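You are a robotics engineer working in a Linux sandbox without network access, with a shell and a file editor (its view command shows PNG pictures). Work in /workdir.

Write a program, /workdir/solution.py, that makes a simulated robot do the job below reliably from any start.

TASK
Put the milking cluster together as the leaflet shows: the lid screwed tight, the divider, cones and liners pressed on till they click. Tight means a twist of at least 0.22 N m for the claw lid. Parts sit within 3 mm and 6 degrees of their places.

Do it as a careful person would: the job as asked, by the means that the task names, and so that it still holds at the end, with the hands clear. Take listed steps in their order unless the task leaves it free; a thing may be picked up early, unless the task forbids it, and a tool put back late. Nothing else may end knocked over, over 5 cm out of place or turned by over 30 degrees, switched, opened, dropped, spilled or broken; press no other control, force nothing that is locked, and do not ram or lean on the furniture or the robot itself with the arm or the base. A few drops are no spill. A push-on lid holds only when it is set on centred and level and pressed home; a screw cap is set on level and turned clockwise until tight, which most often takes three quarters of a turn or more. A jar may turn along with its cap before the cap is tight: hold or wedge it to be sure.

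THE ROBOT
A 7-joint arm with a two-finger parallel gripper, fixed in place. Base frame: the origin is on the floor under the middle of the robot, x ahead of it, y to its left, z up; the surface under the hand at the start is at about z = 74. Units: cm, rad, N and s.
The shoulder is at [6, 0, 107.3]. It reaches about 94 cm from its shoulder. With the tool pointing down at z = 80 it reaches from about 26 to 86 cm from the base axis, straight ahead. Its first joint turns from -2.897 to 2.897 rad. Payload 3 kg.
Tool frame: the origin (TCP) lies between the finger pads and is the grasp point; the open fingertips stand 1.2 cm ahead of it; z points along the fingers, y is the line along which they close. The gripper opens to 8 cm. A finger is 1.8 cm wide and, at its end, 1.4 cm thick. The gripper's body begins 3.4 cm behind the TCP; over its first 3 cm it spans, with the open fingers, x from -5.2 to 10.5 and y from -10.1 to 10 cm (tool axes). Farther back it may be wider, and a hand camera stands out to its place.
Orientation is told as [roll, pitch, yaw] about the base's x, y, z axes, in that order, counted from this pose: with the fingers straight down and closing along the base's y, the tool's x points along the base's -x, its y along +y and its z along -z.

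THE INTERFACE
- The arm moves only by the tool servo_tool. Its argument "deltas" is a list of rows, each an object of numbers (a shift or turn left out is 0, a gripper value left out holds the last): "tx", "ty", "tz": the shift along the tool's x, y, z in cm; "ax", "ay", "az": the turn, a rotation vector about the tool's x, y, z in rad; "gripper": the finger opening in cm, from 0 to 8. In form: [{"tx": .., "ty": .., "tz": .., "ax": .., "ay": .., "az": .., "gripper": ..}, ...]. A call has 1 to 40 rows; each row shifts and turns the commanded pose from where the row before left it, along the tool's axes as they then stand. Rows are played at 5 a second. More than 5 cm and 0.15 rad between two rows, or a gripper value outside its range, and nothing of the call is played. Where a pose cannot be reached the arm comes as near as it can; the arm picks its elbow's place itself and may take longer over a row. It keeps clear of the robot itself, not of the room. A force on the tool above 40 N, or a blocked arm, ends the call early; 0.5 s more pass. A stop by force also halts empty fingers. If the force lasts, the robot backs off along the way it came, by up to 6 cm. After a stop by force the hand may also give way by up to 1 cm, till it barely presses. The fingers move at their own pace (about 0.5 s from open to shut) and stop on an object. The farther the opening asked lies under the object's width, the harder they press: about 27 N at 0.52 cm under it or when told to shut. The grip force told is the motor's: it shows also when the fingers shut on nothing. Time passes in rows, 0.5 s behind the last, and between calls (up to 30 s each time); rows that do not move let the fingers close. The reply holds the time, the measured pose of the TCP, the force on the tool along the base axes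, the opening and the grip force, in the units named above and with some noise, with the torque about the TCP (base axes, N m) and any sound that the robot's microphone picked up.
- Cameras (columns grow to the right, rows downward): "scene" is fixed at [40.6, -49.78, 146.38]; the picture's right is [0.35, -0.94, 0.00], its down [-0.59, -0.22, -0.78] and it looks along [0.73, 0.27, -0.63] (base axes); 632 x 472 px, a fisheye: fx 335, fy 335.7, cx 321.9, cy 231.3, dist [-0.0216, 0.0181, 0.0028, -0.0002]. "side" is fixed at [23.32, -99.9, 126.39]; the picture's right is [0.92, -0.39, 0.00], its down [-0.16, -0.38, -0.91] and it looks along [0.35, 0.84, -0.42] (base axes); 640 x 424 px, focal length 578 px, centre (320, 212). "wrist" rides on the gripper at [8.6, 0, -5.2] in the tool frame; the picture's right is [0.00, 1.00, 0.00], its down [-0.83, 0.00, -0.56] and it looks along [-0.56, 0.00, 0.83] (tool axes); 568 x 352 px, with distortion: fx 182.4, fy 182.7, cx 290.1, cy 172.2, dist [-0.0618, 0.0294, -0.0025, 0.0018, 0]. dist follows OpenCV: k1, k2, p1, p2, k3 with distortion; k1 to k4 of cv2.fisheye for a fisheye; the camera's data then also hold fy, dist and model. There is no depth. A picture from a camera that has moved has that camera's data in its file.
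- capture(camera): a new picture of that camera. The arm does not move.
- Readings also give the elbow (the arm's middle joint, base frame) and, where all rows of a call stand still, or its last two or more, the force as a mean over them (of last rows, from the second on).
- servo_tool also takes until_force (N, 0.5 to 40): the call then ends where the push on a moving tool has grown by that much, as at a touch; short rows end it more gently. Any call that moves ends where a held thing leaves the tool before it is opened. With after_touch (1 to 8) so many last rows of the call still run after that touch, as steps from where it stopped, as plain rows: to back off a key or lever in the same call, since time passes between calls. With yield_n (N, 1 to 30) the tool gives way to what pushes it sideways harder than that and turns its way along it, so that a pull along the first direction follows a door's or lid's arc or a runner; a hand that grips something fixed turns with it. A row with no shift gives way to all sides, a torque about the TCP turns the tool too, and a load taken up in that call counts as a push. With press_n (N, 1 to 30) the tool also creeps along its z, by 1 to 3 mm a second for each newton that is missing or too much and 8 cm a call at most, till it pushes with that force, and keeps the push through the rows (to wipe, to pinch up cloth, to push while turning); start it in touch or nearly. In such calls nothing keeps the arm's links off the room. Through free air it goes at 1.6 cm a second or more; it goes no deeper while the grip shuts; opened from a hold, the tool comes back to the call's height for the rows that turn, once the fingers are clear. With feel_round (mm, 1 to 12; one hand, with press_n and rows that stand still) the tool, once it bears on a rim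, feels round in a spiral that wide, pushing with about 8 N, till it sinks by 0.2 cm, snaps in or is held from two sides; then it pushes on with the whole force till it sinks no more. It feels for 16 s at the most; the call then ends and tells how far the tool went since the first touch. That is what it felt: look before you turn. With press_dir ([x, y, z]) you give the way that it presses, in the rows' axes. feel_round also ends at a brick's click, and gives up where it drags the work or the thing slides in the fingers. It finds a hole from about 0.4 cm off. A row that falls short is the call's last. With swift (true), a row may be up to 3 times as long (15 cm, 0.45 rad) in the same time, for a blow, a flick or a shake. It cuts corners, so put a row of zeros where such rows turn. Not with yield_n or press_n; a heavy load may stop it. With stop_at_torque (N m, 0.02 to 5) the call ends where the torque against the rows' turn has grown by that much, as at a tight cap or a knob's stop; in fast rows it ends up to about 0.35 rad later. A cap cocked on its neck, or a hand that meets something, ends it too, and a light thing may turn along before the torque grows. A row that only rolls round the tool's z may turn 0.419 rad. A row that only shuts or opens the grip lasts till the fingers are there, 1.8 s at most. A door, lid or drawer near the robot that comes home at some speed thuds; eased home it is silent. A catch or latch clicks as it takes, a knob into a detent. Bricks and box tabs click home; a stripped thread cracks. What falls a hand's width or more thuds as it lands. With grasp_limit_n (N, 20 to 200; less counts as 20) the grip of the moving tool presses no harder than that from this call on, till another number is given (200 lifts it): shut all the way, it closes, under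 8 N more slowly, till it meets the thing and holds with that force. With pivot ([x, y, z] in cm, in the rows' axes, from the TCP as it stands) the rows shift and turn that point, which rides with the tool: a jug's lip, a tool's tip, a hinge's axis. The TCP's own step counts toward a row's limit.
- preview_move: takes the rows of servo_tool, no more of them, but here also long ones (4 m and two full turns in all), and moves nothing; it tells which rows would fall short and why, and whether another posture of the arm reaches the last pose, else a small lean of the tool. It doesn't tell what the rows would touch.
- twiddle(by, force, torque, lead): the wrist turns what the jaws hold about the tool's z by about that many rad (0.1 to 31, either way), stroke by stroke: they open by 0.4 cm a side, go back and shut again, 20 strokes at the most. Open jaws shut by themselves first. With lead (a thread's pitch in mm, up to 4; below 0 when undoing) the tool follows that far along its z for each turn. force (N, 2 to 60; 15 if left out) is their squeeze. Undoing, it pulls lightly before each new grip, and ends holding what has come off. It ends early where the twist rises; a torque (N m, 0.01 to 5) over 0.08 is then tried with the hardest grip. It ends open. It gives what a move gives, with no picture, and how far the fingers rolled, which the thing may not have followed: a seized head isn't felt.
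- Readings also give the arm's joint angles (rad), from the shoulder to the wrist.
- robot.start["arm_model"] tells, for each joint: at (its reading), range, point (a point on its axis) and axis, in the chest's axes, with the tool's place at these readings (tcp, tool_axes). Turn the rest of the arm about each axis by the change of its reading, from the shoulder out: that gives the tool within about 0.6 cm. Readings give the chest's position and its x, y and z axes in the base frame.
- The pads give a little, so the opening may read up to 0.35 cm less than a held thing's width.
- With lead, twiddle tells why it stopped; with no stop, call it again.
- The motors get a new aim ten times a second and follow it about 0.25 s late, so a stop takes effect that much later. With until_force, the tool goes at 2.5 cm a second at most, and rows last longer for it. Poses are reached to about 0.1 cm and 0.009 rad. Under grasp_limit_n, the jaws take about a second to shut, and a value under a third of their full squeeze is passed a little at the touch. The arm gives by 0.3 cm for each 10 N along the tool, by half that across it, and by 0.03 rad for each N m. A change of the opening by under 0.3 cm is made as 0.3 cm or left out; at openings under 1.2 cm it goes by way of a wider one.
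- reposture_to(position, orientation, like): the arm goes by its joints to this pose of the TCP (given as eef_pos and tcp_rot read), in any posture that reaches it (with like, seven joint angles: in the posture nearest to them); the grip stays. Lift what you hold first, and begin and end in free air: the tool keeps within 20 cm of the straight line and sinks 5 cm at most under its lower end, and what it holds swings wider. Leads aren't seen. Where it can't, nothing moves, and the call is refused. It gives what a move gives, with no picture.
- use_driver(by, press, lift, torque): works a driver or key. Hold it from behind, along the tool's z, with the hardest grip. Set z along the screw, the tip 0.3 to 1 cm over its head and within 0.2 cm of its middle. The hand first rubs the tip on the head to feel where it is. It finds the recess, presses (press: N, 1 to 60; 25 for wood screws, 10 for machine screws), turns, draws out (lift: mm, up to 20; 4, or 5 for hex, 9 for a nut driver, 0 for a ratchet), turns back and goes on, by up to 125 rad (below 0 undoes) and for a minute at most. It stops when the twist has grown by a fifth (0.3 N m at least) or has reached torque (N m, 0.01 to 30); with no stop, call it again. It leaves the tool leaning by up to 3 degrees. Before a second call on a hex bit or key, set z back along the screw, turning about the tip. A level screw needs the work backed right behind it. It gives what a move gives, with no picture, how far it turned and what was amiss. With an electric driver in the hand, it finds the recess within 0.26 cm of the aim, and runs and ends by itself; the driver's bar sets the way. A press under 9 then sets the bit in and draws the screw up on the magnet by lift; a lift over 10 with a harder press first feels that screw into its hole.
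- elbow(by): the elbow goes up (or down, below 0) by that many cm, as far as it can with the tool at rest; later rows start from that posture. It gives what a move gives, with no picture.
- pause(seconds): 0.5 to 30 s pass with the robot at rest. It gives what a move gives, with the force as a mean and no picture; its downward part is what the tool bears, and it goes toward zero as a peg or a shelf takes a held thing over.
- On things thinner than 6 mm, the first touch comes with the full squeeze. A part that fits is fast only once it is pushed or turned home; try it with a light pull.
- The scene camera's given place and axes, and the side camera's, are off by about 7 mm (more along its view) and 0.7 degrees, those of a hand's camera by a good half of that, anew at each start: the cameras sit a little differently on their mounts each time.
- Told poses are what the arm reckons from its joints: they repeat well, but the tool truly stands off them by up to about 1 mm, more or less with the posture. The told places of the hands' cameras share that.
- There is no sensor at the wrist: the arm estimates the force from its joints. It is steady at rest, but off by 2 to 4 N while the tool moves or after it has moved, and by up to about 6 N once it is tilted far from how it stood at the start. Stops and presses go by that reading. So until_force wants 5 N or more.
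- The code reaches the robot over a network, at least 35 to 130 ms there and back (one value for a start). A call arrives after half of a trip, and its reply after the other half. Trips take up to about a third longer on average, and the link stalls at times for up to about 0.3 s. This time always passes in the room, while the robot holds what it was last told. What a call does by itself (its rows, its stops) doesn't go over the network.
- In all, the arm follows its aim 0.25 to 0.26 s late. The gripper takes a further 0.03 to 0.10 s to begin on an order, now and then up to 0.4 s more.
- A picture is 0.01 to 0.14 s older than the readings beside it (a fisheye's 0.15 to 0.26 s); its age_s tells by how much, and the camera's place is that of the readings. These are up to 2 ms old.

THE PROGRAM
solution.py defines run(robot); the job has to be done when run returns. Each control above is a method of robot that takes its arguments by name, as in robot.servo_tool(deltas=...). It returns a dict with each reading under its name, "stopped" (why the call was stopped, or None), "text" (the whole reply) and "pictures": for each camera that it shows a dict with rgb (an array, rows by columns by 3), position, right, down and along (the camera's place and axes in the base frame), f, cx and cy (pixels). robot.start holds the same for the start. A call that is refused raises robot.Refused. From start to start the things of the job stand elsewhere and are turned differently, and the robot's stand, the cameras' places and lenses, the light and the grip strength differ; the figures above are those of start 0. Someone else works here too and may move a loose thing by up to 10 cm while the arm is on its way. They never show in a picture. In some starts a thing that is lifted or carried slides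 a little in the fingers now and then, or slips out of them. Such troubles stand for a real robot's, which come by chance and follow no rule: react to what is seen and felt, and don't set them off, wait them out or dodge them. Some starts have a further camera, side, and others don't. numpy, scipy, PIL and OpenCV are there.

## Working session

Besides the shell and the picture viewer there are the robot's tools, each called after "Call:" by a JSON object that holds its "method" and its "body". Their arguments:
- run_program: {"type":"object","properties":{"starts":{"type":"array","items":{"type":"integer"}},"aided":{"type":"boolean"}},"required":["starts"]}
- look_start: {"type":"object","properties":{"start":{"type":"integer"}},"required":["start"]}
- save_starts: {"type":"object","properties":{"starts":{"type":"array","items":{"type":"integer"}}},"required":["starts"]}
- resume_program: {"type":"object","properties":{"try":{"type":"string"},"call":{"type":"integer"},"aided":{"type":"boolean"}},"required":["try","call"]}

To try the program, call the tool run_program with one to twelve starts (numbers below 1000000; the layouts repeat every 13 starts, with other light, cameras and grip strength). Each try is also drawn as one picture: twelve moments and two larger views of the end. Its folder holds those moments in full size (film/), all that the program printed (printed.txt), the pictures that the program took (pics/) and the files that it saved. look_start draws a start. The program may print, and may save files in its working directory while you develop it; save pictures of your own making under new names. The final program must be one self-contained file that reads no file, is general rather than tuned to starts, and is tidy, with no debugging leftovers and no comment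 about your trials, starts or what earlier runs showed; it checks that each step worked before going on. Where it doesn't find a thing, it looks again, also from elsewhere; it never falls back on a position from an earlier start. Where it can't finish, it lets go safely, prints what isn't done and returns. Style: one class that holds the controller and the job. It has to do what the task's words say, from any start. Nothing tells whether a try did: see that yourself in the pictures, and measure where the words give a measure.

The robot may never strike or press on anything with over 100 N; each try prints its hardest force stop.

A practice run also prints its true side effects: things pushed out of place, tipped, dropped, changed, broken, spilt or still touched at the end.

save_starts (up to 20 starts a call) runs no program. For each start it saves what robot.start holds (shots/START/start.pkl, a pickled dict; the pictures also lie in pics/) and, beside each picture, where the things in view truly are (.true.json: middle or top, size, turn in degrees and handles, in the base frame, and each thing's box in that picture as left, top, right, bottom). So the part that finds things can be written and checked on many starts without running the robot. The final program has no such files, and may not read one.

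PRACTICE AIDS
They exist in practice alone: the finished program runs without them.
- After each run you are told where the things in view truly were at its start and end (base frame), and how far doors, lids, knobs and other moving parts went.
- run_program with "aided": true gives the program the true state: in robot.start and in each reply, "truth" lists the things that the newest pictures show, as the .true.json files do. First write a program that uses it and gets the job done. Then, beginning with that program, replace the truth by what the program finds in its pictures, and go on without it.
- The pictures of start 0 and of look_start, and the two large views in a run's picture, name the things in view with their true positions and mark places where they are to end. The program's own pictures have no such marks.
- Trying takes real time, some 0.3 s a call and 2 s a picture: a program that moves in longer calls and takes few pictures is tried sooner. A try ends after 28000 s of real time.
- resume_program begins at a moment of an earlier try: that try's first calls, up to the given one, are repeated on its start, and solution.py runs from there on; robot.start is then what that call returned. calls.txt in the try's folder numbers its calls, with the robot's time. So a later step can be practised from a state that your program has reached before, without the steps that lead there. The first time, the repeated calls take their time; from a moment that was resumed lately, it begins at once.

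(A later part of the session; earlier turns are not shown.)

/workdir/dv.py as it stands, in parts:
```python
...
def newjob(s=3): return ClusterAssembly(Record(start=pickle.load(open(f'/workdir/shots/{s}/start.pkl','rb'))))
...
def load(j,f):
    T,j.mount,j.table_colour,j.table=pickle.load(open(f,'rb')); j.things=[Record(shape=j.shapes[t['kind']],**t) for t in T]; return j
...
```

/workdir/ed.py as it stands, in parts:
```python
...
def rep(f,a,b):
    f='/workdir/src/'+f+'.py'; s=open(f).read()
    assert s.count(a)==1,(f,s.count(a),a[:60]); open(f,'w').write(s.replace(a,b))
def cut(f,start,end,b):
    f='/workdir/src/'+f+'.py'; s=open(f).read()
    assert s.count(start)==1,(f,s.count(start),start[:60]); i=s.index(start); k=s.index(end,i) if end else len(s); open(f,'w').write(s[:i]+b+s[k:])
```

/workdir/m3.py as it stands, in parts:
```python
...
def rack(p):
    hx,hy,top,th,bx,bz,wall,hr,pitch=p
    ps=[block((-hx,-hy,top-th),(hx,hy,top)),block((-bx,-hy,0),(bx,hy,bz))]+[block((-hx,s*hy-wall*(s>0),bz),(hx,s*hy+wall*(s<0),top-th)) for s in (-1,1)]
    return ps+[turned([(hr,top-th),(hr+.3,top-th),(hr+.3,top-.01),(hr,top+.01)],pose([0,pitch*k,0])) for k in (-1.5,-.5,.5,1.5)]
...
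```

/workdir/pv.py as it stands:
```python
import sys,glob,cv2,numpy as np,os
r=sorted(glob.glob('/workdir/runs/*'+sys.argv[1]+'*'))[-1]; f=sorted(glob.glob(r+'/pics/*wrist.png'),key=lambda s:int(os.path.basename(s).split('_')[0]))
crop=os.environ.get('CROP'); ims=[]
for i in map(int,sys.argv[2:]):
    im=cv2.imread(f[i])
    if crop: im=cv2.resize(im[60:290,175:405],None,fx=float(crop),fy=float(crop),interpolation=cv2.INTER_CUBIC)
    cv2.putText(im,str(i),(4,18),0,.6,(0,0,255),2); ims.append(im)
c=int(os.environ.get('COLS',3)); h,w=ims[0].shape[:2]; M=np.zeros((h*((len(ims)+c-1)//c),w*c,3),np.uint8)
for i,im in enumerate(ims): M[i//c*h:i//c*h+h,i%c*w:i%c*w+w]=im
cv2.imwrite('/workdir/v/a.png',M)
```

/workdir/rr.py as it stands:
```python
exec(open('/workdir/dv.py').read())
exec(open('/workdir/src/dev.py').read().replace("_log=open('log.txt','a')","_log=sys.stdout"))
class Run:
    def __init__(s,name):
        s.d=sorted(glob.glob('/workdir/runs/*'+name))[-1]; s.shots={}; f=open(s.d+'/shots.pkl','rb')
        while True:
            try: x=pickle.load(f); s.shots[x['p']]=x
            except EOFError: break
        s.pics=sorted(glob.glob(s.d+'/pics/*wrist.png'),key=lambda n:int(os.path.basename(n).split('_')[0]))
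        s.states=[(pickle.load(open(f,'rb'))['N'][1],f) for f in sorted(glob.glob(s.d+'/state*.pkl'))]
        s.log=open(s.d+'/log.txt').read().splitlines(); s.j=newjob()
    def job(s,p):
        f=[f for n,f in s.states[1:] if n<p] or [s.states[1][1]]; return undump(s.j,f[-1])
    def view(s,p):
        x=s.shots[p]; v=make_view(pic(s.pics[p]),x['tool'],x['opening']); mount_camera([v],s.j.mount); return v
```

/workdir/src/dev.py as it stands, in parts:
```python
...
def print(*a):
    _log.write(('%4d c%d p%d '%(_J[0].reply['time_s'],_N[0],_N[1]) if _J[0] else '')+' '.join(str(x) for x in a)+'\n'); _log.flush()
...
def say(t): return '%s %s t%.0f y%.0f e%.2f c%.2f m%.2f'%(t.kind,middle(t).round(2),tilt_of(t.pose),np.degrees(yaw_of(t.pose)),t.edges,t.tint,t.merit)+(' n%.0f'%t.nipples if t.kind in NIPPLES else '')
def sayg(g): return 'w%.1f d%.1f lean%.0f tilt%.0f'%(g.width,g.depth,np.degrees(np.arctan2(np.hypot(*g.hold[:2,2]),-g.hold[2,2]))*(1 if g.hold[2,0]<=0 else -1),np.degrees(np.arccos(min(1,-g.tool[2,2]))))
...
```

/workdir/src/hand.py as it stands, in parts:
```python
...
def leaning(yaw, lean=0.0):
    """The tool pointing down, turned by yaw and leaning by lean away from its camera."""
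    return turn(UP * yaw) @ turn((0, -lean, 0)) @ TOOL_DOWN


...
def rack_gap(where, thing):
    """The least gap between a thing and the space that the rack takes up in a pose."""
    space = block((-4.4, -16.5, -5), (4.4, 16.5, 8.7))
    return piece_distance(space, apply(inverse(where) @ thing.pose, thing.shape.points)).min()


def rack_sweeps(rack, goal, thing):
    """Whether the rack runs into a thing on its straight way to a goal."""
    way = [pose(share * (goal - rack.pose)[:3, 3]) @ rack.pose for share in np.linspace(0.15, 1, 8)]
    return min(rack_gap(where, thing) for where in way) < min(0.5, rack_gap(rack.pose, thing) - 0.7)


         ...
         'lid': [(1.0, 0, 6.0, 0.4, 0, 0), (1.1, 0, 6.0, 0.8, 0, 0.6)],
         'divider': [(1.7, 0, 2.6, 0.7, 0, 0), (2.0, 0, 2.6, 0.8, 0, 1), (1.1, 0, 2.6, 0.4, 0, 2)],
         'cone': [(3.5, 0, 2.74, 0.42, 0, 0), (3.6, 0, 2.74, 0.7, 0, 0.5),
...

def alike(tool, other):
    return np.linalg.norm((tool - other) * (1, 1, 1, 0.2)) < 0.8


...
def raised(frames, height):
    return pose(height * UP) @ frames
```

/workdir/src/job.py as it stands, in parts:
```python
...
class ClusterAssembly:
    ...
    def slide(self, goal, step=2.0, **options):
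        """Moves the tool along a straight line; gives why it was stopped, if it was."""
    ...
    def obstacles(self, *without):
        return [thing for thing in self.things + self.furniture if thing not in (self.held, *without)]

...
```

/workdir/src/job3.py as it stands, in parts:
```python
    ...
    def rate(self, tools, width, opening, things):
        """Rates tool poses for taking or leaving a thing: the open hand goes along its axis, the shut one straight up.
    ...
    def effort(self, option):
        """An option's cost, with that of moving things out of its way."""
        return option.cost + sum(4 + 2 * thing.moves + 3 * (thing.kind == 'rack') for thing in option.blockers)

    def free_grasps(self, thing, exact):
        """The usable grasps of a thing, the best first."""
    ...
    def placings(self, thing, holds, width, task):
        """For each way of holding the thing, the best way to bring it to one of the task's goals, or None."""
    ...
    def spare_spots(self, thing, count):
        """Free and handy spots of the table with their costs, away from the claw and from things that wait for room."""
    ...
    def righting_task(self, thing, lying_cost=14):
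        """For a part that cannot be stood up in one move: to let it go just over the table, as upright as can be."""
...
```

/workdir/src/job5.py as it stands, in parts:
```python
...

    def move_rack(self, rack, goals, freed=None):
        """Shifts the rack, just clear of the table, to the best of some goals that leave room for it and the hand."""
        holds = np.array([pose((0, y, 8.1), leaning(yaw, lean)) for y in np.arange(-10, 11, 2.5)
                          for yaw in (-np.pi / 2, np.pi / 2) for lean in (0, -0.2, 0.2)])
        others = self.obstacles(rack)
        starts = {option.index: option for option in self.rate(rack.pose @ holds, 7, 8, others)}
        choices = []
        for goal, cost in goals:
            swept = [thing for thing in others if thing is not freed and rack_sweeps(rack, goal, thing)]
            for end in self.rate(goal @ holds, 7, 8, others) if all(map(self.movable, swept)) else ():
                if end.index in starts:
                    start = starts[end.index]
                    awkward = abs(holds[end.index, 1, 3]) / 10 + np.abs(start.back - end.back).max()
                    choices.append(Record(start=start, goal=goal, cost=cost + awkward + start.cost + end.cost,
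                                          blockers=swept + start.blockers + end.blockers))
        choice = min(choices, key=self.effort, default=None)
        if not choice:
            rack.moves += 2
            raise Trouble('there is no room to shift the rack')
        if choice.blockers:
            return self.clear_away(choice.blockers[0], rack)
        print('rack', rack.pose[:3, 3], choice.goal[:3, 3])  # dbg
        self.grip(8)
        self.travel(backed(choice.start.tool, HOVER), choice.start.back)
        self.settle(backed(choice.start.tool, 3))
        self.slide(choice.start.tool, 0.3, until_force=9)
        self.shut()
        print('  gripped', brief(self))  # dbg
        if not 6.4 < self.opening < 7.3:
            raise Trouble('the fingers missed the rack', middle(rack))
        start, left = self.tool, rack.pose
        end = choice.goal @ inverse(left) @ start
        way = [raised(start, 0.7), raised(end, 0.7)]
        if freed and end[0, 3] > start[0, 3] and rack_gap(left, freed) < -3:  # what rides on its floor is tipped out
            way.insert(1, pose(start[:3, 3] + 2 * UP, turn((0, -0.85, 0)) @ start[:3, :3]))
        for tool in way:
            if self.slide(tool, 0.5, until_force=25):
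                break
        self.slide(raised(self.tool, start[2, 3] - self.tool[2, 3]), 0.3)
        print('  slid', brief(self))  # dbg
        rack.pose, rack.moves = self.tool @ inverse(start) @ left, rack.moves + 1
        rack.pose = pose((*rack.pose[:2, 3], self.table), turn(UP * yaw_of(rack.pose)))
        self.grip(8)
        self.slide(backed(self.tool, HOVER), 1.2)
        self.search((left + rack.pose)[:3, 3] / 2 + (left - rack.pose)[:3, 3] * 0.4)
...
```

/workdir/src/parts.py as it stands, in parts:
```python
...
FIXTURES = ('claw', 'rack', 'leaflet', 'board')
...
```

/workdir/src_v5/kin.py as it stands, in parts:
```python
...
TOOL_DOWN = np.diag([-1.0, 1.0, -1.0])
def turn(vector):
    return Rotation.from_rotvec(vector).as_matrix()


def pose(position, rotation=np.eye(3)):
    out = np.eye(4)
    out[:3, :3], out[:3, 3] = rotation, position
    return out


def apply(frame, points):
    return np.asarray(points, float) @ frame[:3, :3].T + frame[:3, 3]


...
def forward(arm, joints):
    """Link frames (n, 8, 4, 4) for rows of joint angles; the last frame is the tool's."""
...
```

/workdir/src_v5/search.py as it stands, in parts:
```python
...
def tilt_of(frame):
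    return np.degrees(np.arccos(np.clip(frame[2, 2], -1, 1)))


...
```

```bash
cd /workdir && awk '$1>2148' runs/043_start118/log.txt | grep "divider" | grep -v "track\|hold\|on seat" | cut -c1-170; cat > t1.py <<'P'
exec(open('rr.py').read())
import time
R=Run('043_start118')
j=R.job(24); j.waiting=[]; j.dismissed=[]
d=[t for t in j.things if t.kind=='divider'][0]; print(say(d),d.moves,d.failures)
for alone in (0,1):
    if alone: j.things=[t for t in j.things if t.kind in FIXTURES or t is d]
    G=j.free_grasps(d,False); task=j.righting_task(d); seen={}
    for g in G: seen.setdefault((g.hold[2:3]+1e-4).round(2).tobytes(),g)
    G=list(seen.values()); P=j.placings(d,[g.hold for g in G],2.6,task); out=[]
    for g,p in zip(G,P):
        if p: out.append((round(j.effort(g)+j.effort(p),1),sayg(g),round(g.cost,1),len(g.blockers),round(p.cost,1),len(p.blockers),'tilt %.0f'%tilt_of(p.goal),'z %.1f'%(apply(p.goal,d.shape.points)[:,2].min()-74),'tool %.0f'%tilt_of(p.tool@pose(0,TOOL_DOWN))))
    [print(*o) for o in sorted(out)[:6]]; print([round(float(c),1) for _,c in j.spare_spots(d,2)])
P
python t1.py 2>&1 | cut -c1-200 | tail -16
```

```text
2215 c383 p55   set down divider [ 63.32 -32.2   75.59] t109 y34 e0.54 c0.52 m1.03 n68 | true-est [ 0.18 -0.1  -0.09] tilt 109 yaw -55
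2215 c383 p55 plan divider [ 63.32 -32.2   75.59] t109 y34 e0.54 c0.52 m1.03 n68 spare cost 24.6 w2.6 d0.8 lean-88 tilt23 ['shell']
2272 c418 p60 plan divider [ 63.32 -32.2   75.59] t109 y34 e0.54 c0.52 m1.03 n68 spare cost 24.7 w2.6 d0.7 lean-88 tilt21 []
2335 c459 p65   set down divider [ 56.58 -30.83  75.42] t25 y5 e0.45 c0.48 m1.03 n6 | true-est [-0.28 -0.47 -0.32] tilt 0 yaw 29
2360 c481 p70   confirm divider [ 56.22 -31.23  75.1 ] t0 y29 e0.80 c0.82 m1.12 n60 | true-est [ 0.08 -0.07  0.  ] tilt 0 yaw 29 [(0, 1.12), (0, 1.09), (180, 0.59), (109,
2517 c589 p81 Not done: 1 divider, 4 cone, 4 shell, 4 liner not properly in place.
divider [ 57.2  -28.71  75.1 ] t180 y166 e0.87 c0.85 m1.13 n63 1 0
23.5 w2.6 d0.4 lean-168 tilt12 2.7 0 20.7 0 tilt 111 z 0.9 tool 57
24.0 w2.6 d0.4 lean-176 tilt4 2.1 0 22.0 0 tilt 119 z 1.0 tool 57
25.1 w2.6 d0.4 lean176 tilt4 2.1 0 23.0 0 tilt 127 z 1.0 tool 57
26.2 w2.6 d0.4 lean168 tilt12 2.2 0 24.1 0 tilt 136 z 2.1 tool 35
26.3 w2.6 d0.4 lean160 tilt20 3.2 0 23.1 0 tilt 124 z 2.0 tool 40
26.6 w2.6 d0.4 lean-160 tilt20 2.9 1 19.7 0 tilt 103 z 1.0 tool 57
[0.0, 0.3]
21.8 w2.6 d0.4 lean-160 tilt20 2.6 0 19.2 0 tilt 81 z 3.4 tool 79
22.1 w2.6 d0.4 lean-168 tilt12 2.1 0 20.0 0 tilt 82 z 4.0 tool 86
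23.4 w2.6 d0.4 lean-176 tilt4 2.1 0 21.3 0 tilt 90 z 4.2 tool 86
24.2 w2.6 d0.4 lean160 tilt20 2.2 0 22.1 0 tilt 124 z 2.0 tool 40
24.4 w2.6 d0.4 lean176 tilt4 2.1 0 22.3 0 tilt 98 z 4.1 tool 86
25.2 w2.6 d0.4 lean168 tilt12 2.1 0 23.1 0 tilt 131 z 2.0 tool 40
[0.0, 0.1]
```

```bash
cd /workdir && python - <<'P'
from ed import *
rep('hand',"(1.1, 0, 2.6, 0.4, 0, 2)],","(1.1, 0, 2.6, 0.4, 0, 2), (0.6, 0, 2.6, 0.6, 0, 2.3)],")
cut('job5','    def move_rack(self, rack, goals, freed=None):','        choice = min(choices','''    def move_rack(self, rack, goals, freed=None):
        """Shifts the rack, just clear of the table, to the best of some goals that leave room for it and the hand.

        If the thing to be freed rides on its floor, the rack is tipped to shed it before it goes away from the robot."""
        holds = np.array([pose((0, y, 8.1), leaning(yaw, lean)) for y in np.arange(-10, 11, 2.5)
                          for yaw in (-np.pi / 2, np.pi / 2) for lean in (0, -0.2, 0.2)])
        others, choices = self.obstacles(rack), []

        def rated(tools):
            return {option.index: option for option in self.rate(tools, 7, 8, others)}
        starts = rated(rack.pose @ holds)
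        for goal, cost in goals:
            swept = [thing for thing in others if thing is not freed and rack_sweeps(rack, goal, thing)]
            tip = freed and goal[0, 3] > rack.pose[0, 3] and rack_gap(rack.pose, freed) < -3
            stages = [starts, rated(goal @ holds), rated(tipped(rack.pose @ holds)) if tip else starts]
            for k in set.intersection(*map(set, stages)) if all(map(self.movable, swept)) else ():
                start, end, between = (stage[k] for stage in stages)
                awkward = abs(holds[k, 1, 3]) / 10 + np.abs(start.back - end.back).max()
                choices.append(Record(start=start, goal=goal, tip=tip, cost=cost + awkward + start.cost + end.cost,
                                      blockers=list(dict.fromkeys(swept + start.blockers + between.blockers + end.blockers))))
''')
cut('job5',"        way = [raised(start, 0.7), raised(end, 0.7)]","            if self.slide(tool, 0.5, until_force=25)","""        for tool in (raised(start, 0.7), *[tipped(start)] * bool(choice.tip), raised(end, 0.7)):
""")
rep('hand','''def alike(tool, other):''','''def tipped(tools):
    """Tool poses raised a little and leaning well over towards the robot."""
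    tools = raised(tools, 1.5)
    tools[..., :3, :3] = turn((0, -0.8, 0)) @ tools[..., :3, :3]
    return tools


def alike(tool, other):''')
rep('job5',"""                choices.append(Record(start=start, goal=goal, tip=tip, cost=cost + awkward + start.cost + end.cost,
                                      blockers=list(dict.fromkeys(swept + start.blockers + between.blockers + end.blockers))))
""","""                choices.append(Record(start=start, goal=goal, tip=tip, cost=cost + awkward + start.cost + end.cost,
                                      blockers=swept + start.blockers + end.blockers + between.blockers * bool(tip)))
""")
P
./build.sh src/dev.py; python t1.py 2>&1 | cut -c1-200 | tail -15 | head -8; sed -n '/def move_rack/,/def clear_away/p' src/job5.py | tail -32
```

```text
divider [ 57.2  -28.71  75.1 ] t180 y166 e0.87 c0.85 m1.13 n63 1 0
23.5 w2.6 d0.4 lean-168 tilt12 2.7 0 20.7 0 tilt 111 z 0.9 tool 57
23.6 w2.6 d0.6 lean-160 tilt20 4.0 0 19.5 0 tilt 103 z 0.8 tool 57
23.8 w2.6 d0.6 lean-168 tilt12 3.1 0 20.6 0 tilt 111 z 0.8 tool 57
24.0 w2.6 d0.4 lean-176 tilt4 2.1 0 22.0 0 tilt 119 z 1.0 tool 57
24.2 w2.6 d0.6 lean-176 tilt4 2.6 0 21.7 0 tilt 119 z 0.6 tool 57
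25.1 w2.6 d0.4 lean176 tilt4 2.1 0 23.0 0 tilt 127 z 1.0 tool 57
[0.0, 0.3]
                awkward = abs(holds[k, 1, 3]) / 10 + np.abs(start.back - end.back).max()
                choices.append(Record(start=start, goal=goal, tip=tip, cost=cost + awkward + start.cost + end.cost,
                                      blockers=swept + start.blockers + end.blockers + between.blockers * bool(tip)))
        choice = min(choices, key=self.effort, default=None)
        if not choice:
            rack.moves += 2
            raise Trouble('there is no room to shift the rack')
        if choice.blockers:
            return self.clear_away(choice.blockers[0], rack)
        print('rack', rack.pose[:3, 3], choice.goal[:3, 3])  # dbg
        self.grip(8)
        self.travel(backed(choice.start.tool, HOVER), choice.start.back)
        self.settle(backed(choice.start.tool, 3))
        self.slide(choice.start.tool, 0.3, until_force=9)
        self.shut()
        print('  gripped', brief(self))  # dbg
        if not 6.4 < self.opening < 7.3:
            raise Trouble('the fingers missed the rack', middle(rack))
        start, left = self.tool, rack.pose
        end = choice.goal @ inverse(left) @ start
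        for tool in (raised(start, 0.7), *[tipped(start)] * bool(choice.tip), raised(end, 0.7)):
            if self.slide(tool, 0.5, until_force=25):
                break
        self.slide(raised(self.tool, start[2, 3] - self.tool[2, 3]), 0.3)
        print('  slid', brief(self))  # dbg
        rack.pose, rack.moves = self.tool @ inverse(start) @ left, rack.moves + 1
        rack.pose = pose((*rack.pose[:2, 3], self.table), turn(UP * yaw_of(rack.pose)))
        self.grip(8)
        self.slide(backed(self.tool, HOVER), 1.2)
        self.search((left + rack.pose)[:3, 3] / 2 + (left - rack.pose)[:3, 3] * 0.4)

    def clear_away(self, thing, waiting=None):
```

```bash
cd /workdir && python - <<'P'
from ed import *
rep('hand'," (0.6, 0, 2.6, 0.6, 0, 2.3)],","],")
rep('hand',"(1.1, 0, 2.6, 0.4, 0, 2),],","(1.1, 0, 2.6, 0.4, 0, 2)],")
rep('job5',"self.slide(raised(self.tool, start[2, 3] - self.tool[2, 3]), 0.3)\n        print('  slid'","self.slide(pose((*self.tool[:2, 3], start[2, 3]), end[:3, :3]), 0.3)\n        print('  slid'")
rep('job5',"        If the thing to be freed rides on its floor, the rack is tipped to shed it before it goes away from the robot.\"\"\"","        If the thing to be freed rides on its floor, the rack is tipped to shed it before it goes outwards.\"\"\"")
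P
./build.sh src/dev.py; ./final.sh v/final.py; python lint.py v/final.py | grep -v shadow; awk 'length>120' v/final.py | cut -c1-80
```

```text
unread fields {None}
                   (6.8, 0, 4.28, 0, 0, 2), (6.8, 0, 4.28, 0.8, 0, 3.2), (1.4, 0
```

Call:
{"method": "run_program", "body": {"starts": [124,125,126,127,129,130,132]}}

```text
start 124: the program ran to its end; ended at 1979 s after 1441 calls; force stops 0; side effects: none; picture: runs/045_start124/film.png
truly, at the start (base frame, cm): valve ball middle [72.3, 51.1, 75.0], turned 48.0 degrees; claw seal middle [78.0, 40.0, 75.8], turned -90.0 degrees; teat cup shell middle [56.3, 0.1, 79.9], turned -15.0 degrees; teat cup shell middle [79.1, -6.6, 79.9], turned 115.0 degrees; teat cup shell middle [65.8, -8.9, 79.9], turned 160.0 degrees; teat cup shell middle [55.6, -47.3, 79.9], turned -86.0 degrees; claw lid middle [45.7, 9.5, 76.0], turned -91.0 degrees; air divider middle [80.1, 0.9, 75.1], turned 167.0 degrees; amber sight cone middle [79.8, 12.2, 76.1], turned 169.0 degrees; teat cup liner middle [85.2, -38.1, 76.1], turned 106.0 degrees; amber sight cone middle [55.1, 11.8, 76.1], turned -10.0 degrees; teat cup liner middle [56.6, -21.7, 76.1], turned -170.0 degrees; amber sight cone middle [56.7, 37.4, 76.1], turned 114.0 degrees; teat cup liner middle [54.2, -37.2, 76.1], turned -25.0 degrees; amber sight cone middle [61.3, 48.9, 76.1], turned 90.0 degrees; teat cup liner middle [69.7, -19.3, 76.4], turned -158.0 degrees
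truly, at the end (base frame, cm): valve ball middle [67.1, 2.0, 77.2], turned 158.0 degrees; claw seal middle [67.0, 2.0, 78.7], turned -47.0 degrees; teat cup shell middle [60.0, 8.4, 86.4], turned -89.0 degrees; teat cup shell middle [72.8, 8.4, 86.4], turned -89.0 degrees; teat cup shell middle [72.7, -4.4, 86.4], turned -90.0 degrees; teat cup shell middle [60.0, -4.4, 86.4], turned -90.0 degrees; claw lid middle [67.0, 2.0, 80.9], turned 42.0 degrees; air divider middle [67.0, 2.0, 83.0], turned 179.0 degrees; amber sight cone middle [73.4, -4.4, 80.2], turned -61.0 degrees; teat cup liner middle [60.5, -4.4, 90.2], turned -75.0 degrees; amber sight cone middle [73.4, 8.4, 80.2], turned 15.0 degrees; teat cup liner middle [73.3, -4.4, 90.2], turned 162.0 degrees; amber sight cone middle [60.6, 8.4, 80.2], turned 90.0 degrees; teat cup liner middle [60.6, 8.4, 90.2], turned -124.0 degrees; amber sight cone middle [60.6, -4.4, 80.2], turned 0.0 degrees; teat cup liner middle [73.4, 8.4, 90.2], turned -168.0 degrees

start 125: the program ran to its end; ended at 2187 s after 1633 calls; force stops 1, the hardest at 40 N; side effects: none; picture: runs/045_start125/film.png
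truly, at the start (base frame, cm): valve ball middle [70.3, 29.1, 75.0], turned 52.0 degrees; claw seal middle [78.0, 50.0, 75.8], turned -90.0 degrees; teat cup shell middle [66.1, -34.6, 79.9], turned -132.0 degrees; teat cup shell middle [57.7, -3.4, 79.9], turned 81.0 degrees; teat cup shell middle [48.5, -11.3, 79.9], turned 69.0 degrees; teat cup shell middle [58.4, -16.1, 79.9], turned 9.0 degrees; claw lid middle [57.5, 23.1, 76.3], turned 139.0 degrees; air divider middle [60.7, 42.6, 75.1], turned -117.0 degrees; amber sight cone middle [47.5, 33.1, 76.1], turned -63.0 degrees; teat cup liner middle [73.7, 8.4, 77.3], turned -47.0 degrees; amber sight cone middle [81.0, 20.7, 76.1], turned -151.0 degrees; teat cup liner middle [88.1, -25.1, 76.1], turned -36.0 degrees; amber sight cone middle [66.2, 63.6, 76.1], turned 84.0 degrees; teat cup liner middle [77.2, 1.5, 76.1], turned -134.0 degrees; amber sight cone middle [47.8, 49.2, 76.1], turned 92.0 degrees; teat cup liner middle [50.9, -25.9, 76.1], turned 177.0 degrees
truly, at the end (base frame, cm): valve ball middle [67.1, 11.9, 77.2], turned 18.0 degrees; claw seal middle [67.1, 12.0, 78.7], turned 67.0 degrees; teat cup shell middle [60.0, 5.5, 86.4], turned -91.0 degrees; teat cup shell middle [72.9, 18.3, 86.4], turned -89.0 degrees; teat cup shell middle [60.0, 18.4, 86.4], turned -91.0 degrees; teat cup shell middle [72.8, 5.6, 86.4], turned -89.0 degrees; claw lid middle [67.0, 12.0, 80.9], turned -54.0 degrees; air divider middle [67.0, 12.0, 83.0], turned -179.0 degrees; amber sight cone middle [73.4, 5.6, 80.2], turned -118.0 degrees; teat cup liner middle [73.5, 18.4, 90.2], turned -110.0 degrees; amber sight cone middle [73.4, 18.4, 80.2], turned -177.0 degrees; teat cup liner middle [60.6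, 5.5, 90.2], turned 125.0 degrees; amber sight cone middle [60.6, 5.6, 80.2], turned 5.0 degrees; teat cup liner middle [60.6, 18.4, 90.2], turned -54.0 degrees; amber sight cone middle [60.6, 18.4, 80.2], turned 43.0 degrees; teat cup liner middle [73.4, 5.6, 90.2], turned 152.0 degrees

start 126: the program ran to its end; ended at 4890 s after 2635 calls; force stops 0; side effects: none; picture: runs/045_start126/film.png
truly, at the start (base frame, cm): valve ball middle [76.4, 29.1, 75.8], turned 89.0 degrees; claw seal middle [78.0, 45.0, 75.8], turned -90.0 degrees; teat cup shell middle [55.0, -8.0, 79.9], turned 104.0 degrees; teat cup shell middle [49.5, 2.7, 79.9], turned -112.0 degrees; teat cup shell middle [83.3, -36.1, 79.9], turned -91.0 degrees; teat cup shell middle [73.2, -46.3, 79.9], turned -109.0 degrees; claw lid middle [48.5, 50.9, 76.0], turned 2.0 degrees; air divider middle [87.7, 34.4, 75.1], turned -28.0 degrees; amber sight cone middle [59.3, 54.9, 76.1], turned -118.0 degrees; teat cup liner middle [80.0, 5.5, 76.1], turned -24.0 degrees; amber sight cone middle [80.8, 17.3, 76.1], turned 69.0 degrees; teat cup liner middle [65.3, 16.5, 76.4], turned 151.0 degrees; amber sight cone middle [57.1, 45.5, 76.1], turned -65.0 degrees; teat cup liner middle [59.0, -28.5, 76.1], turned 134.0 degrees; amber sight cone middle [67.5, 46.5, 76.1], turned -35.0 degrees; teat cup liner middle [51.7, -23.3, 76.1], turned 157.0 degrees
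truly, at the end (base frame, cm): valve ball middle [67.0, 6.9, 77.2], turned -97.0 degrees; claw seal middle [67.0, 7.0, 78.7], turned -77.0 degrees; teat cup shell middle [57.0, -23.3, 79.9], turned 107.0 degrees; teat cup shell middle [49.5, 2.7, 79.9], turned -112.0 degrees; teat cup shell middle [52.7, 27.8, 79.9], turned 1.0 degrees; teat cup shell middle [50.0, -41.2, 79.9], turned -120.0 degrees; claw lid middle [67.0, 7.0, 80.9], turned 136.0 degrees; air divider middle [86.9, 41.4, 75.1], turned -26.0 degrees; amber sight cone middle [59.3, 54.9, 76.1], turned -118.0 degrees; teat cup liner middle [65.4, 33.1, 76.1], turned -19.0 degrees; amber sight cone middle [80.8, 17.3, 76.1], turned 69.0 degrees; teat cup liner middle [65.3, 16.5, 76.4], turned 151.0 degrees; amber sight cone middle [57.1, 45.5, 76.1], turned -65.0 degrees; teat cup liner middle [48.7, 41.5, 76.1], turned -88.0 degrees; amber sight cone middle [67.5, 46.5, 76.1], turned -35.0 degrees; teat cup liner middle [49.1, 17.3, 76.1], turned 43.0 degrees

start 127: the program ran to its end; ended at 9882 s after 6135 calls; force stops 0; side effects: none; picture: runs/045_start127/film.png
truly, at the start (base frame, cm): valve ball middle [60.8, 46.4, 75.0], turned 60.0 degrees; claw seal middle [77.6, 45.3, 75.8], turned -87.0 degrees; teat cup shell middle [66.7, -25.0, 79.9], turned -74.0 degrees; teat cup shell middle [55.8, 2.5, 79.9], turned -68.0 degrees; teat cup shell middle [62.8, -35.0, 79.9], turned -43.0 degrees; teat cup shell middle [82.3, -45.9, 79.9], turned 9.0 degrees; claw lid middle [67.6, 15.7, 76.5], turned -172.0 degrees; air divider middle [80.4, 4.2, 75.1], turned 41.0 degrees; amber sight cone middle [51.7, 26.9, 76.1], turned -90.0 degrees; teat cup liner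 middle [62.1, -10.7, 76.1], turned -162.0 degrees; amber sight cone middle [44.8, 43.7, 76.1], turned -32.0 degrees; teat cup liner middle [65.6, -43.8, 76.1], turned 46.0 degrees; amber sight cone middle [66.1, 54.0, 76.1], turned -52.0 degrees; teat cup liner middle [54.0, -38.6, 76.1], turned -108.0 degrees; amber sight cone middle [63.5, 40.1, 76.1], turned -83.0 degrees; teat cup liner middle [55.8, -26.7, 76.1], turned 167.0 degrees
truly, at the end (base frame, cm): valve ball middle [67.0, 7.0, 77.2], turned 50.0 degrees; claw seal middle [66.9, 7.0, 78.7], turned -43.0 degrees; teat cup shell middle [72.8, 13.4, 86.4], turned -93.0 degrees; teat cup shell middle [60.0, 0.6, 86.4], turned -91.0 degrees; teat cup shell middle [72.8, 0.6, 86.4], turned -89.0 degrees; teat cup shell middle [60.0, 13.4, 86.4], turned -90.0 degrees; claw lid middle [67.0, 7.0, 80.9], turned -2.0 degrees; air divider middle [67.0, 7.0, 83.0], turned 1.0 degrees; amber sight cone middle [73.4, 13.4, 80.2], turned -117.0 degrees; teat cup liner middle [73.4, 13.4, 90.2], turned -131.0 degrees; amber sight cone middle [60.6, 13.4, 80.2], turned -43.0 degrees; teat cup liner middle [60.6, 0.6, 90.2], turned 139.0 degrees; amber sight cone middle [60.6, 0.6, 80.2], turned -107.0 degrees; teat cup liner middle [60.6, 13.4, 90.2], turned -113.0 degrees; amber sight cone middle [73.4, 0.6, 80.2], turned -97.0 degrees; teat cup liner middle [73.4, 0.6, 90.2], turned -134.0 degrees

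start 129: the program ran to its end; ended at 1890 s after 1386 calls; force stops 0; side effects: none; picture: runs/045_start129/film.png
truly, at the start (base frame, cm): valve ball middle [58.4, 29.5, 75.0], turned 113.0 degrees; claw seal middle [68.2, 44.6, 75.8], turned -76.0 degrees; teat cup shell middle [51.3, -2.7, 79.9], turned -147.0 degrees; teat cup shell middle [45.2, -11.4, 79.9], turned 175.0 degrees; teat cup shell middle [64.0, -45.1, 79.9], turned -127.0 degrees; teat cup shell middle [67.1, -22.1, 79.9], turned -58.0 degrees; claw lid middle [61.4, 19.5, 76.0], turned 171.0 degrees; air divider middle [65.0, 10.2, 75.6], turned 132.0 degrees; amber sight cone middle [46.1, 41.7, 76.1], turned 72.0 degrees; teat cup liner middle [68.0, -32.5, 76.1], turned 50.0 degrees; amber sight cone middle [50.6, 16.4, 76.1], turned -85.0 degrees; teat cup liner middle [71.1, 0.8, 79.3], turned -158.0 degrees; amber sight cone middle [85.2, 30.4, 76.1], turned 28.0 degrees; teat cup liner middle [86.1, -35.2, 76.3], turned 150.0 degrees; amber sight cone middle [75.5, 17.0, 76.1], turned 117.0 degrees; teat cup liner middle [82.2, -48.8, 76.1], turned 16.0 degrees
truly, at the end (base frame, cm): valve ball middle [67.0, 2.0, 77.2], turned 78.0 degrees; claw seal middle [67.0, 2.0, 78.7], turned -152.0 degrees; teat cup shell middle [72.8, 8.4, 86.4], turned -89.0 degrees; teat cup shell middle [60.0, 8.4, 86.4], turned -87.0 degrees; teat cup shell middle [60.0, -4.4, 86.4], turned -89.0 degrees; teat cup shell middle [72.8, -4.5, 86.4], turned -90.0 degrees; claw lid middle [67.0, 2.0, 80.9], turned -15.0 degrees; air divider middle [67.0, 2.0, 83.0], turned 90.0 degrees; amber sight cone middle [60.6, -4.4, 80.2], turned -83.0 degrees; teat cup liner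 middle [73.4, 8.4, 90.2], turned -131.0 degrees; amber sight cone middle [73.4, -4.4, 80.2], turned -144.0 degrees; teat cup liner middle [73.4, -4.4, 90.2], turned -165.0 degrees; amber sight cone middle [60.6, 8.4, 80.2], turned -13.0 degrees; teat cup liner middle [60.6, -4.4, 90.2], turned -54.0 degrees; amber sight cone middle [73.4, 8.4, 80.2], turned 106.0 degrees; teat cup liner middle [60.6, 8.4, 90.2], turned 138.0 degrees
truly, parts that move: twenty-second conveyor roller turns from 0 (shut) to 360 (open) degrees: 0 at the start, 0 to 0 on the way, 0 at the end

start 130: the program ran to its end; ended at 2385 s after 1736 calls; force stops 0; side effects: none; picture: runs/045_start130/film.png
truly, at the start (base frame, cm): valve ball middle [47.2, 1.0, 75.0], turned -31.0 degrees; claw seal middle [77.7, 34.6, 75.8], turned -91.0 degrees; teat cup shell middle [64.7, -39.8, 79.9], turned 9.0 degrees; teat cup shell middle [64.4, -27.6, 79.9], turned 6.0 degrees; teat cup shell middle [60.6, -56.7, 79.9], turned 172.0 degrees; teat cup shell middle [88.1, -41.3, 79.9], turned 78.0 degrees; claw lid middle [59.2, 8.3, 76.0], turned 28.0 degrees; air divider middle [65.9, -20.2, 75.1], turned 21.0 degrees; amber sight cone middle [59.8, 20.1, 76.1], turned -70.0 degrees; teat cup liner middle [88.4, -33.3, 76.2], turned 29.0 degrees; amber sight cone middle [78.3, 7.8, 76.1], turned -77.0 degrees; teat cup liner middle [60.4, -5.6, 79.3], turned 79.0 degrees; amber sight cone middle [87.5, 24.0, 76.1], turned -6.0 degrees; teat cup liner middle [51.8, -23.9, 76.1], turned 109.0 degrees; amber sight cone middle [63.7, 33.6, 76.1], turned -38.0 degrees; teat cup liner middle [51.4, -40.3, 76.1], turned -81.0 degrees
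truly, at the end (base frame, cm): valve ball middle [67.0, -8.0, 77.2], turned -75.0 degrees; claw seal middle [67.0, -8.0, 78.7], turned -165.0 degrees; teat cup shell middle [60.1, -1.5, 86.4], turned -90.0 degrees; teat cup shell middle [72.8, -1.6, 86.4], turned -90.0 degrees; teat cup shell middle [72.8, -14.5, 86.4], turned -88.0 degrees; teat cup shell middle [60.1, -14.4, 86.4], turned -91.0 degrees; claw lid middle [67.0, -8.0, 80.9], turned -171.0 degrees; air divider middle [67.0, -8.0, 83.0], turned 0.0 degrees; amber sight cone middle [73.4, -14.4, 80.2], turned -105.0 degrees; teat cup liner middle [73.4, -1.6, 90.2], turned -172.0 degrees; amber sight cone middle [73.4, -1.6, 80.2], turned -113.0 degrees; teat cup liner middle [60.7, -14.4, 90.2], turned 126.0 degrees; amber sight cone middle [60.6, -1.6, 80.2], turned -61.0 degrees; teat cup liner middle [73.4, -14.4, 90.2], turned -127.0 degrees; amber sight cone middle [60.6, -14.4, 80.2], turned -118.0 degrees; teat cup liner middle [60.6, -1.5, 90.2], turned -101.0 degrees

start 132: the program ran to its end; ended at 2762 s after 1892 calls; force stops 0; side effects: none; picture: runs/045_start132/film.png
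truly, at the start (base frame, cm): valve ball middle [73.8, 47.9, 75.0], turned -179.0 degrees; claw seal middle [78.0, 40.0, 75.8], turned -90.0 degrees; teat cup shell middle [78.4, 2.0, 79.9], turned 64.0 degrees; teat cup shell middle [61.5, -17.3, 79.9], turned 5.0 degrees; teat cup shell middle [44.3, -5.1, 79.9], turned -72.0 degrees; teat cup shell middle [63.4, -33.5, 79.9], turned -160.0 degrees; claw lid middle [77.4, 12.0, 76.3], turned -132.0 degrees; air divider middle [66.5, 7.4, 75.6], turned -24.0 degrees; amber sight cone middle [48.5, 17.3, 76.1], turned -80.0 degrees; teat cup liner middle [69.0, -19.3, 76.1], turned -84.0 degrees; amber sight cone middle [51.3, 29.0, 76.1], turned -102.0 degrees; teat cup liner middle [55.3, 0.9, 76.1], turned 62.0 degrees; amber sight cone middle [52.4, 7.6, 76.1], turned -57.0 degrees; teat cup liner middle [51.2, -32.3, 76.1], turned 147.0 degrees; amber sight cone middle [57.5, 33.9, 76.1], turned 177.0 degrees; teat cup liner middle [82.0, -35.1, 76.3], turned 138.0 degrees
truly, at the end (base frame, cm): valve ball middle [66.9, 2.1, 77.2], turned -162.0 degrees; claw seal middle [67.0, 2.0, 78.7], turned -110.0 degrees; teat cup shell middle [60.0, -4.4, 86.4], turned -89.0 degrees; teat cup shell middle [72.8, 8.4, 86.4], turned -92.0 degrees; teat cup shell middle [72.9, -4.5, 86.4], turned -88.0 degrees; teat cup shell middle [60.1, 8.4, 86.4], turned -90.0 degrees; claw lid middle [67.0, 2.0, 80.9], turned 65.0 degrees; air divider middle [67.0, 2.0, 83.0], turned 0.0 degrees; amber sight cone middle [73.4, -4.4, 80.2], turned -135.0 degrees; teat cup liner middle [60.6, 8.4, 90.2], turned -109.0 degrees; amber sight cone middle [60.6, 8.4, 80.2], turned -137.0 degrees; teat cup liner middle [73.4,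 8.4, 90.2], turned -163.0 degrees; amber sight cone middle [73.4, 8.4, 80.2], turned -29.0 degrees; teat cup liner middle [73.4, -4.4, 90.2], turned 151.0 degrees; amber sight cone middle [60.6, -4.4, 80.2], turned 132.0 degrees; teat cup liner middle [60.6, -4.4, 90.2], turned -76.0 degrees
```

```bash
cd /workdir; for r in runs/045*; do echo == $r; grep -h "TROUBLE\|STOP\|FLIPPED\|Not done\|assembled\|Giving" $r/log.txt | cut -c1-92 | head -14; done
```

```text
== runs/045_start124
1978 c1441 p159 The cluster is assembled.
== runs/045_start125
 329 c230 p35   STOP servo_tool  at 40 N  [64.3, 11.02, 81.27] ['install', 'carry_out', 'mou
 331 c230 p35 TROUBLE the hand did not get to its place [64.27 11.02 80.28] p [64.3, 11.02, 
2186 c1633 p178 The cluster is assembled.
== runs/045_start126
 484 c314 p44 TROUBLE the divider is not where it was [87.76 34.43 75.1 ] p [85.06, 34.46, 7
 534 c342 p49 TROUBLE no divider can be taken [86.92 41.38 75.1 ] p [80.5, 35.07, 91.05] F [
 563 c364 p54 TROUBLE no divider can be taken [86.92 41.37 75.1 ] p [80.46, 35.05, 91.02] F 
 785 c494 p82 TROUBLE the divider is not where it was [ 73.82 -46.39  75.1 ] p [73.01, -45.4
1429 c838 p154 TROUBLE a divider is nowhere to be seen [67.05  7.09 76.8 ] p [62.9, 7.87, 87
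1629 c929 p178 TROUBLE no divider can be taken [86.94 41.39 75.1 ] p [80.41, 35.08, 90.99] F
1662 c951 p183 TROUBLE no divider can be taken [86.91 41.44 75.1 ] p [80.34, 35.03, 90.96] F
1899 c1083 p211 TROUBLE the divider is not where it was [ 55.3  -24.64  75.94] p [53.01, -29
2014 c1144 p222 TROUBLE the divider is not where it was [54.57 -8.07 75.1 ] p [54.57, -8.08,
2389 c1317 p267 TROUBLE a divider is nowhere to be seen [67.05  7.09 76.8 ] p [63.05, 4.15, 
2574 c1402 p289 TROUBLE no divider can be taken [86.91 41.39 75.1 ] p [80.47, 35.06, 91.03] 
2605 c1424 p294 TROUBLE no divider can be taken [86.92 41.39 75.1 ] p [80.4, 34.99, 91.02] F
3022 c1628 p343 TROUBLE the divider is not where it was [51.05 28.66 75.76] p [47.15, 28.76,
3300 c1782 p383 TROUBLE the shell is not where it was [ 83.86 -36.05  79.9 ] p [82.77, -35.0
== runs/045_start127
1402 c1023 p108 TROUBLE the shell slipped out [59.06 34.9  74.  ] p [59.06, 34.9, 103.23] F 
2319 c1596 p204 TROUBLE a shell is nowhere to be seen [66.97  6.98 76.8 ] p [61.18, 10.9, 97
2780 c1858 p265 TROUBLE a shell is nowhere to be seen [66.97  6.98 76.8 ] p [61.3, 11.05, 97
3240 c2131 p328 TROUBLE a shell is nowhere to be seen [66.97  6.98 76.8 ] p [61.23, 10.96, 9
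4554 c2818 p475 TROUBLE a shell is nowhere to be seen [66.97  6.98 76.8 ] p [75.55, 42.77, 8
5067 c3113 p542 TROUBLE a shell is nowhere to be seen [66.97  6.98 76.8 ] p [61.28, 11.01, 9
5523 c3374 p603 TROUBLE a shell is nowhere to be seen [66.97  6.98 76.8 ] p [61.26, 10.99, 9
6124 c3749 p680 TROUBLE a shell is nowhere to be seen [66.97  6.98 76.8 ] p [61.26, 10.92, 9
6691 c4108 p754 TROUBLE a shell is nowhere to be seen [66.97  6.98 76.8 ] p [61.25, 10.96, 9
7144 c4385 p819 TROUBLE a shell is nowhere to be seen [66.97  6.98 76.8 ] p [61.26, 10.96, 9
7606 c4659 p882 TROUBLE a shell is nowhere to be seen [66.97  6.98 76.8 ] p [61.2, 10.91, 97
8064 c4921 p943 TROUBLE a shell is nowhere to be seen [66.97  6.98 76.8 ] p [61.22, 10.92, 9
8539 c5193 p1006 TROUBLE a shell is nowhere to be seen [66.97  6.98 76.8 ] p [61.23, 10.94, 
8998 c5475 p1071 TROUBLE a shell is nowhere to be seen [66.97  6.98 76.8 ] p [61.29, 11.0, 9
== runs/045_start129
1890 c1386 p155 The cluster is assembled.
== runs/045_start130
1163 c835 p94 TROUBLE the shell slipped out [65.97 15.02 74.  ] p [65.97, 15.02, 97.05] F [-
1413 c1013 p121 TROUBLE the shell has moved [ 87.38 -41.33  79.9 ] p [82.35, -38.19, 89.69] 
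2097 c1532 p181 TROUBLE the liner slipped out [55.24 24.32 74.  ] p [55.24, 24.32, 93.14] F 
2385 c1736 p219 The cluster is assembled.
== runs/045_start132
1140 c832 p93 TROUBLE the shell slipped out [65.52 22.56 74.  ] p [65.52, 22.56, 98.03] F [-
1738 c1168 p160 TROUBLE a shell is nowhere to be seen [67.06  1.99 76.8 ] p [54.99, 3.13, 99
2761 c1892 p254 The cluster is assembled.
```

```bash
cd /workdir && awk '$1>=440 && $1<=565' runs/045_start126/log.txt | grep -v "shut \|push \|on seat" | cut -c1-190 | head -12; COLS=2 python pv.py 045_start126 43 44 45 49
```

```text
 450 c287 p39   twiddle 9.32 p [67.05, 7.08, 80.35] F [0.4, -1.7, 1.7] g 7.46/0.0 the twist at the wrist rose to the torque asked for 
 469 c302 p42   inspect lid [67.02  7.1  80.97] t1 y45 e0.73 c0.77 m1.27 [-0.03  0.01  0.07] 
 469 c302 p42 plan divider [87.75 34.51 75.1 ] t0 y64 e0.80 c0.80 m1.22 n158 spare cost 5.8 w2.6 d0.8 lean-40 tilt40 []
 477 c308 p43   track divider [87.76 34.43 75.1 ] t0 y59 e0.88 c0.97 m1.22 n158 shift 0.08 turn -5.2 
 484 c314 p44   track divider [87.61 34.64 75.1 ] t0 y59 e0.05 c0.00 m1.22 n158 shift 0.26 turn -0.0 
 484 c314 p44 TROUBLE the divider is not where it was [87.76 34.43 75.1 ] p [85.06, 34.46, 79.24] F [2.9, -1.5, 0.7] g 4.56/0.0   
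 505 c331 p47   forget divider [88.47 34.69 75.1 ] t0 y53 e0.00 c0.00 m1.22 n158
 505 c331 p47   found divider [86.97 41.42 75.1 ] t0 y-28 e0.62 c0.69 m1.01 n96
 534 c342 p49   confirm divider [86.92 41.38 75.1 ] t0 y-28 e0.77 c0.94 m1.15 n57  [(0, 1.15), (0, 1.15), (180, 0.94), (98, 0.33), (56, 0.28)]
 534 c342 p49 TROUBLE no divider can be taken [86.92 41.38 75.1 ] p [80.5, 35.07, 91.05] F [1.1, -1.1, 1.0] g 7.96/0.1   
 563 c364 p54   confirm divider [86.92 41.37 75.1 ] t0 y-28 e0.82 c0.92 m1.15 n49  [(0, 1.15), (0, 1.14), (180, 0.69), (109, 0.39), (56, 0.3)]
 563 c364 p54 TROUBLE no divider can be taken [86.92 41.37 75.1 ] p [80.46, 35.05, 91.02] F [1.9, -1.2, -0.8] g 7.96/0.1   
```

View /workdir/v/a.png

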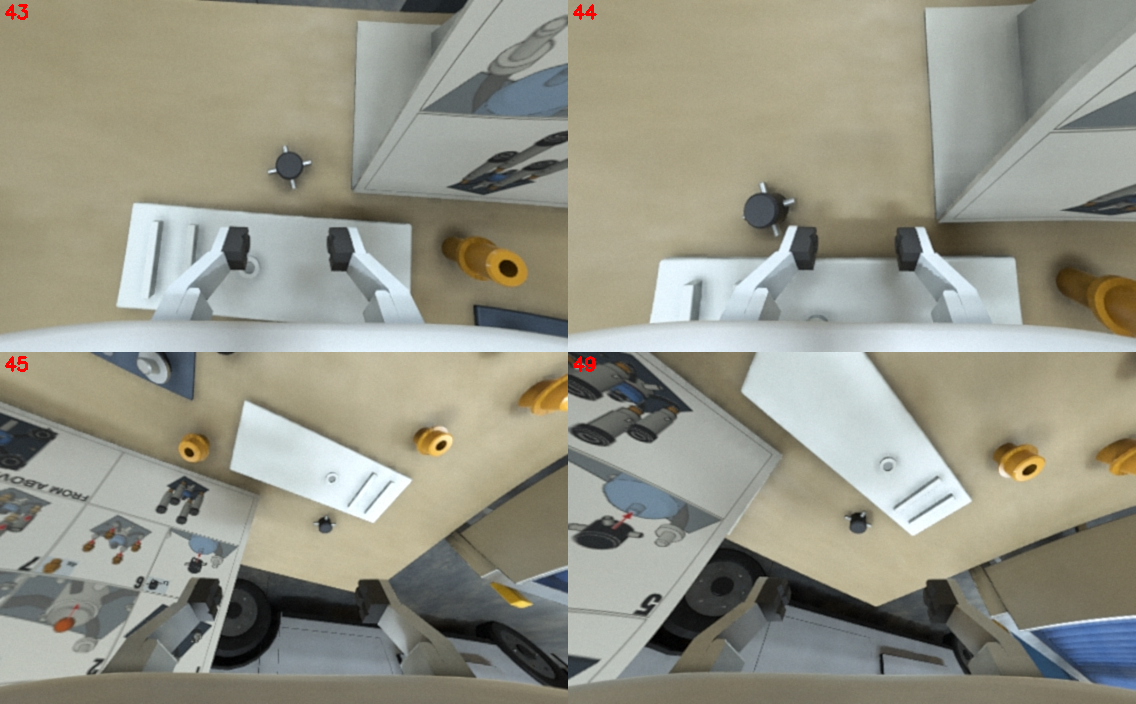

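```bash
cd /workdir && cat > t1.py <<'P'
exec(open('rr.py').read())
from scipy.optimize import minimize
j=newjob(); a=j.arm; print(a.low,a.high)
st=pickle.load(open('shots/3/start.pkl','rb')); print(np.array(st['arm_model']['range']).T)
for q3 in (.56,.5,.467,.4,.3):
    f=lambda q:-np.linalg.norm(forward(a,[.4,.8,0,q3,0,q[0],0])[0,7,:3,3]-a.points[0])
    r=min((minimize(f,[s],bounds=[(a.low[5],a.high[5])]) for s in (-1,0,1)),key=lambda r:r.fun); print(q3,-r.fun,r.x)
P
python t1.py | cut -c1-200; awk '$1>=1402 && $1<=2330' runs/045_start127/log.txt | grep "found\|confirm" | cut -c1-175 | head -16; awk '$1>=8998' runs/045_start127/log.txt | grep "found\|confirm\|plan shell" | cut -c1-175 | head -8
```

```text
[-2.71 -1.58 -2.71  0.56 -2.71 -0.43 -3.5 ] [2.71 1.58 2.71 2.89 2.71 2.97 1.93]
[[-2.86 -1.73 -2.86  0.1  -2.86 -0.58 -3.65]
 [ 2.86  1.73  2.86  3.04  2.86  3.12  2.08]]
0.56 94.35578346728023 [0.15]
0.5 94.42318704885726 [0.18]
0.467 94.43290443882303 [0.19]
0.4 94.39290325582193 [0.22]
0.3 94.18444747101401 [0.27]
1501 c1100 p128   found shell [63.   49.4  76.12] t90 y94 e0.60 c0.60 m0.82 n5
1545 c1111 p130   confirm shell [63.02 49.51 76.  ] t88 y87 e0.48 c0.48 m0.51 n8  [(85, 0.03), (0, 0.23), (88, 0.51), (180, 0.2)]
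1545 c1111 p130   found shell [76.86 44.69 76.19] t90 y-49 e0.50 c0.50 m0.65 n2
1587 c1122 p132   confirm shell [76.27 44.67 76.94] t90 y61 e0.25 c0.25 m0.33 n3  [(90, 0.33), (0, 0.25), (90, 0.16), (180, 0.23)]
1587 c1122 p132   found shell [76.76 47.11 76.13] t90 y68 e0.50 c0.50 m0.65 n1
1631 c1134 p134   confirm shell [77.2  47.97 79.9 ] t0 y30 e0.10 c0.10 m0.21 n0  [(104, 0.01), (0, 0.21), (90, 0.15), (180, 0.18)]
1708 c1197 p151   found shell [63.03 49.38 76.08] t90 y44 e0.56 c0.56 m0.78 n2
1751 c1207 p153   confirm shell [62.95 49.45 76.29] t90 y88 e0.51 c0.51 m0.60 n8  [(81, 0.02), (0, 0.24), (90, 0.6), (180, 0.18)]
1751 c1207 p153   found shell [76.94 44.82 76.6 ] t90 y-34 e0.56 c0.56 m0.70 n2
1793 c1218 p155   confirm shell [76.24 44.69 76.94] t90 y59 e0.25 c0.25 m0.33 n2  [(90, 0.33), (0, 0.26), (90, 0.23), (180, 0.19)]
1793 c1218 p155   found shell [ 75.16 -12.06  75.84] t90 y-86 e0.45 c0.45 m0.64 n3
1835 c1228 p157   confirm shell [ 74.97 -11.86  76.58] t90 y40 e0.36 c0.36 m0.44 n4  [(90, 0.44), (0, 0.26), (90, 0.42), (180, 0.18)]
9097 c5552 p1091   found shell [63.03 49.4  76.18] t89 y30 e0.60 c0.60 m0.80 n2
9128 c5563 p1093   confirm shell [62.95 49.45 76.28] t90 y89 e0.53 c0.53 m0.63 n9  [(83, 0.03), (0, 0.25), (90, 0.63), (180, 0.19)]
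9240 c5652 p1111 plan shell [62.95 49.45 76.28] t90 y89 e0.53 c0.53 m0.63 n9 spare cost 5.0 w4.3 d0.0 lean-96 tilt6 []
9290 c5689 p1116 plan shell [54.24 43.84 79.9 ] t0 y43 e0.70 c0.70 m0.63 n6 seat cost 0.3 w4.3 d0.0 lean0 tilt0 []
```

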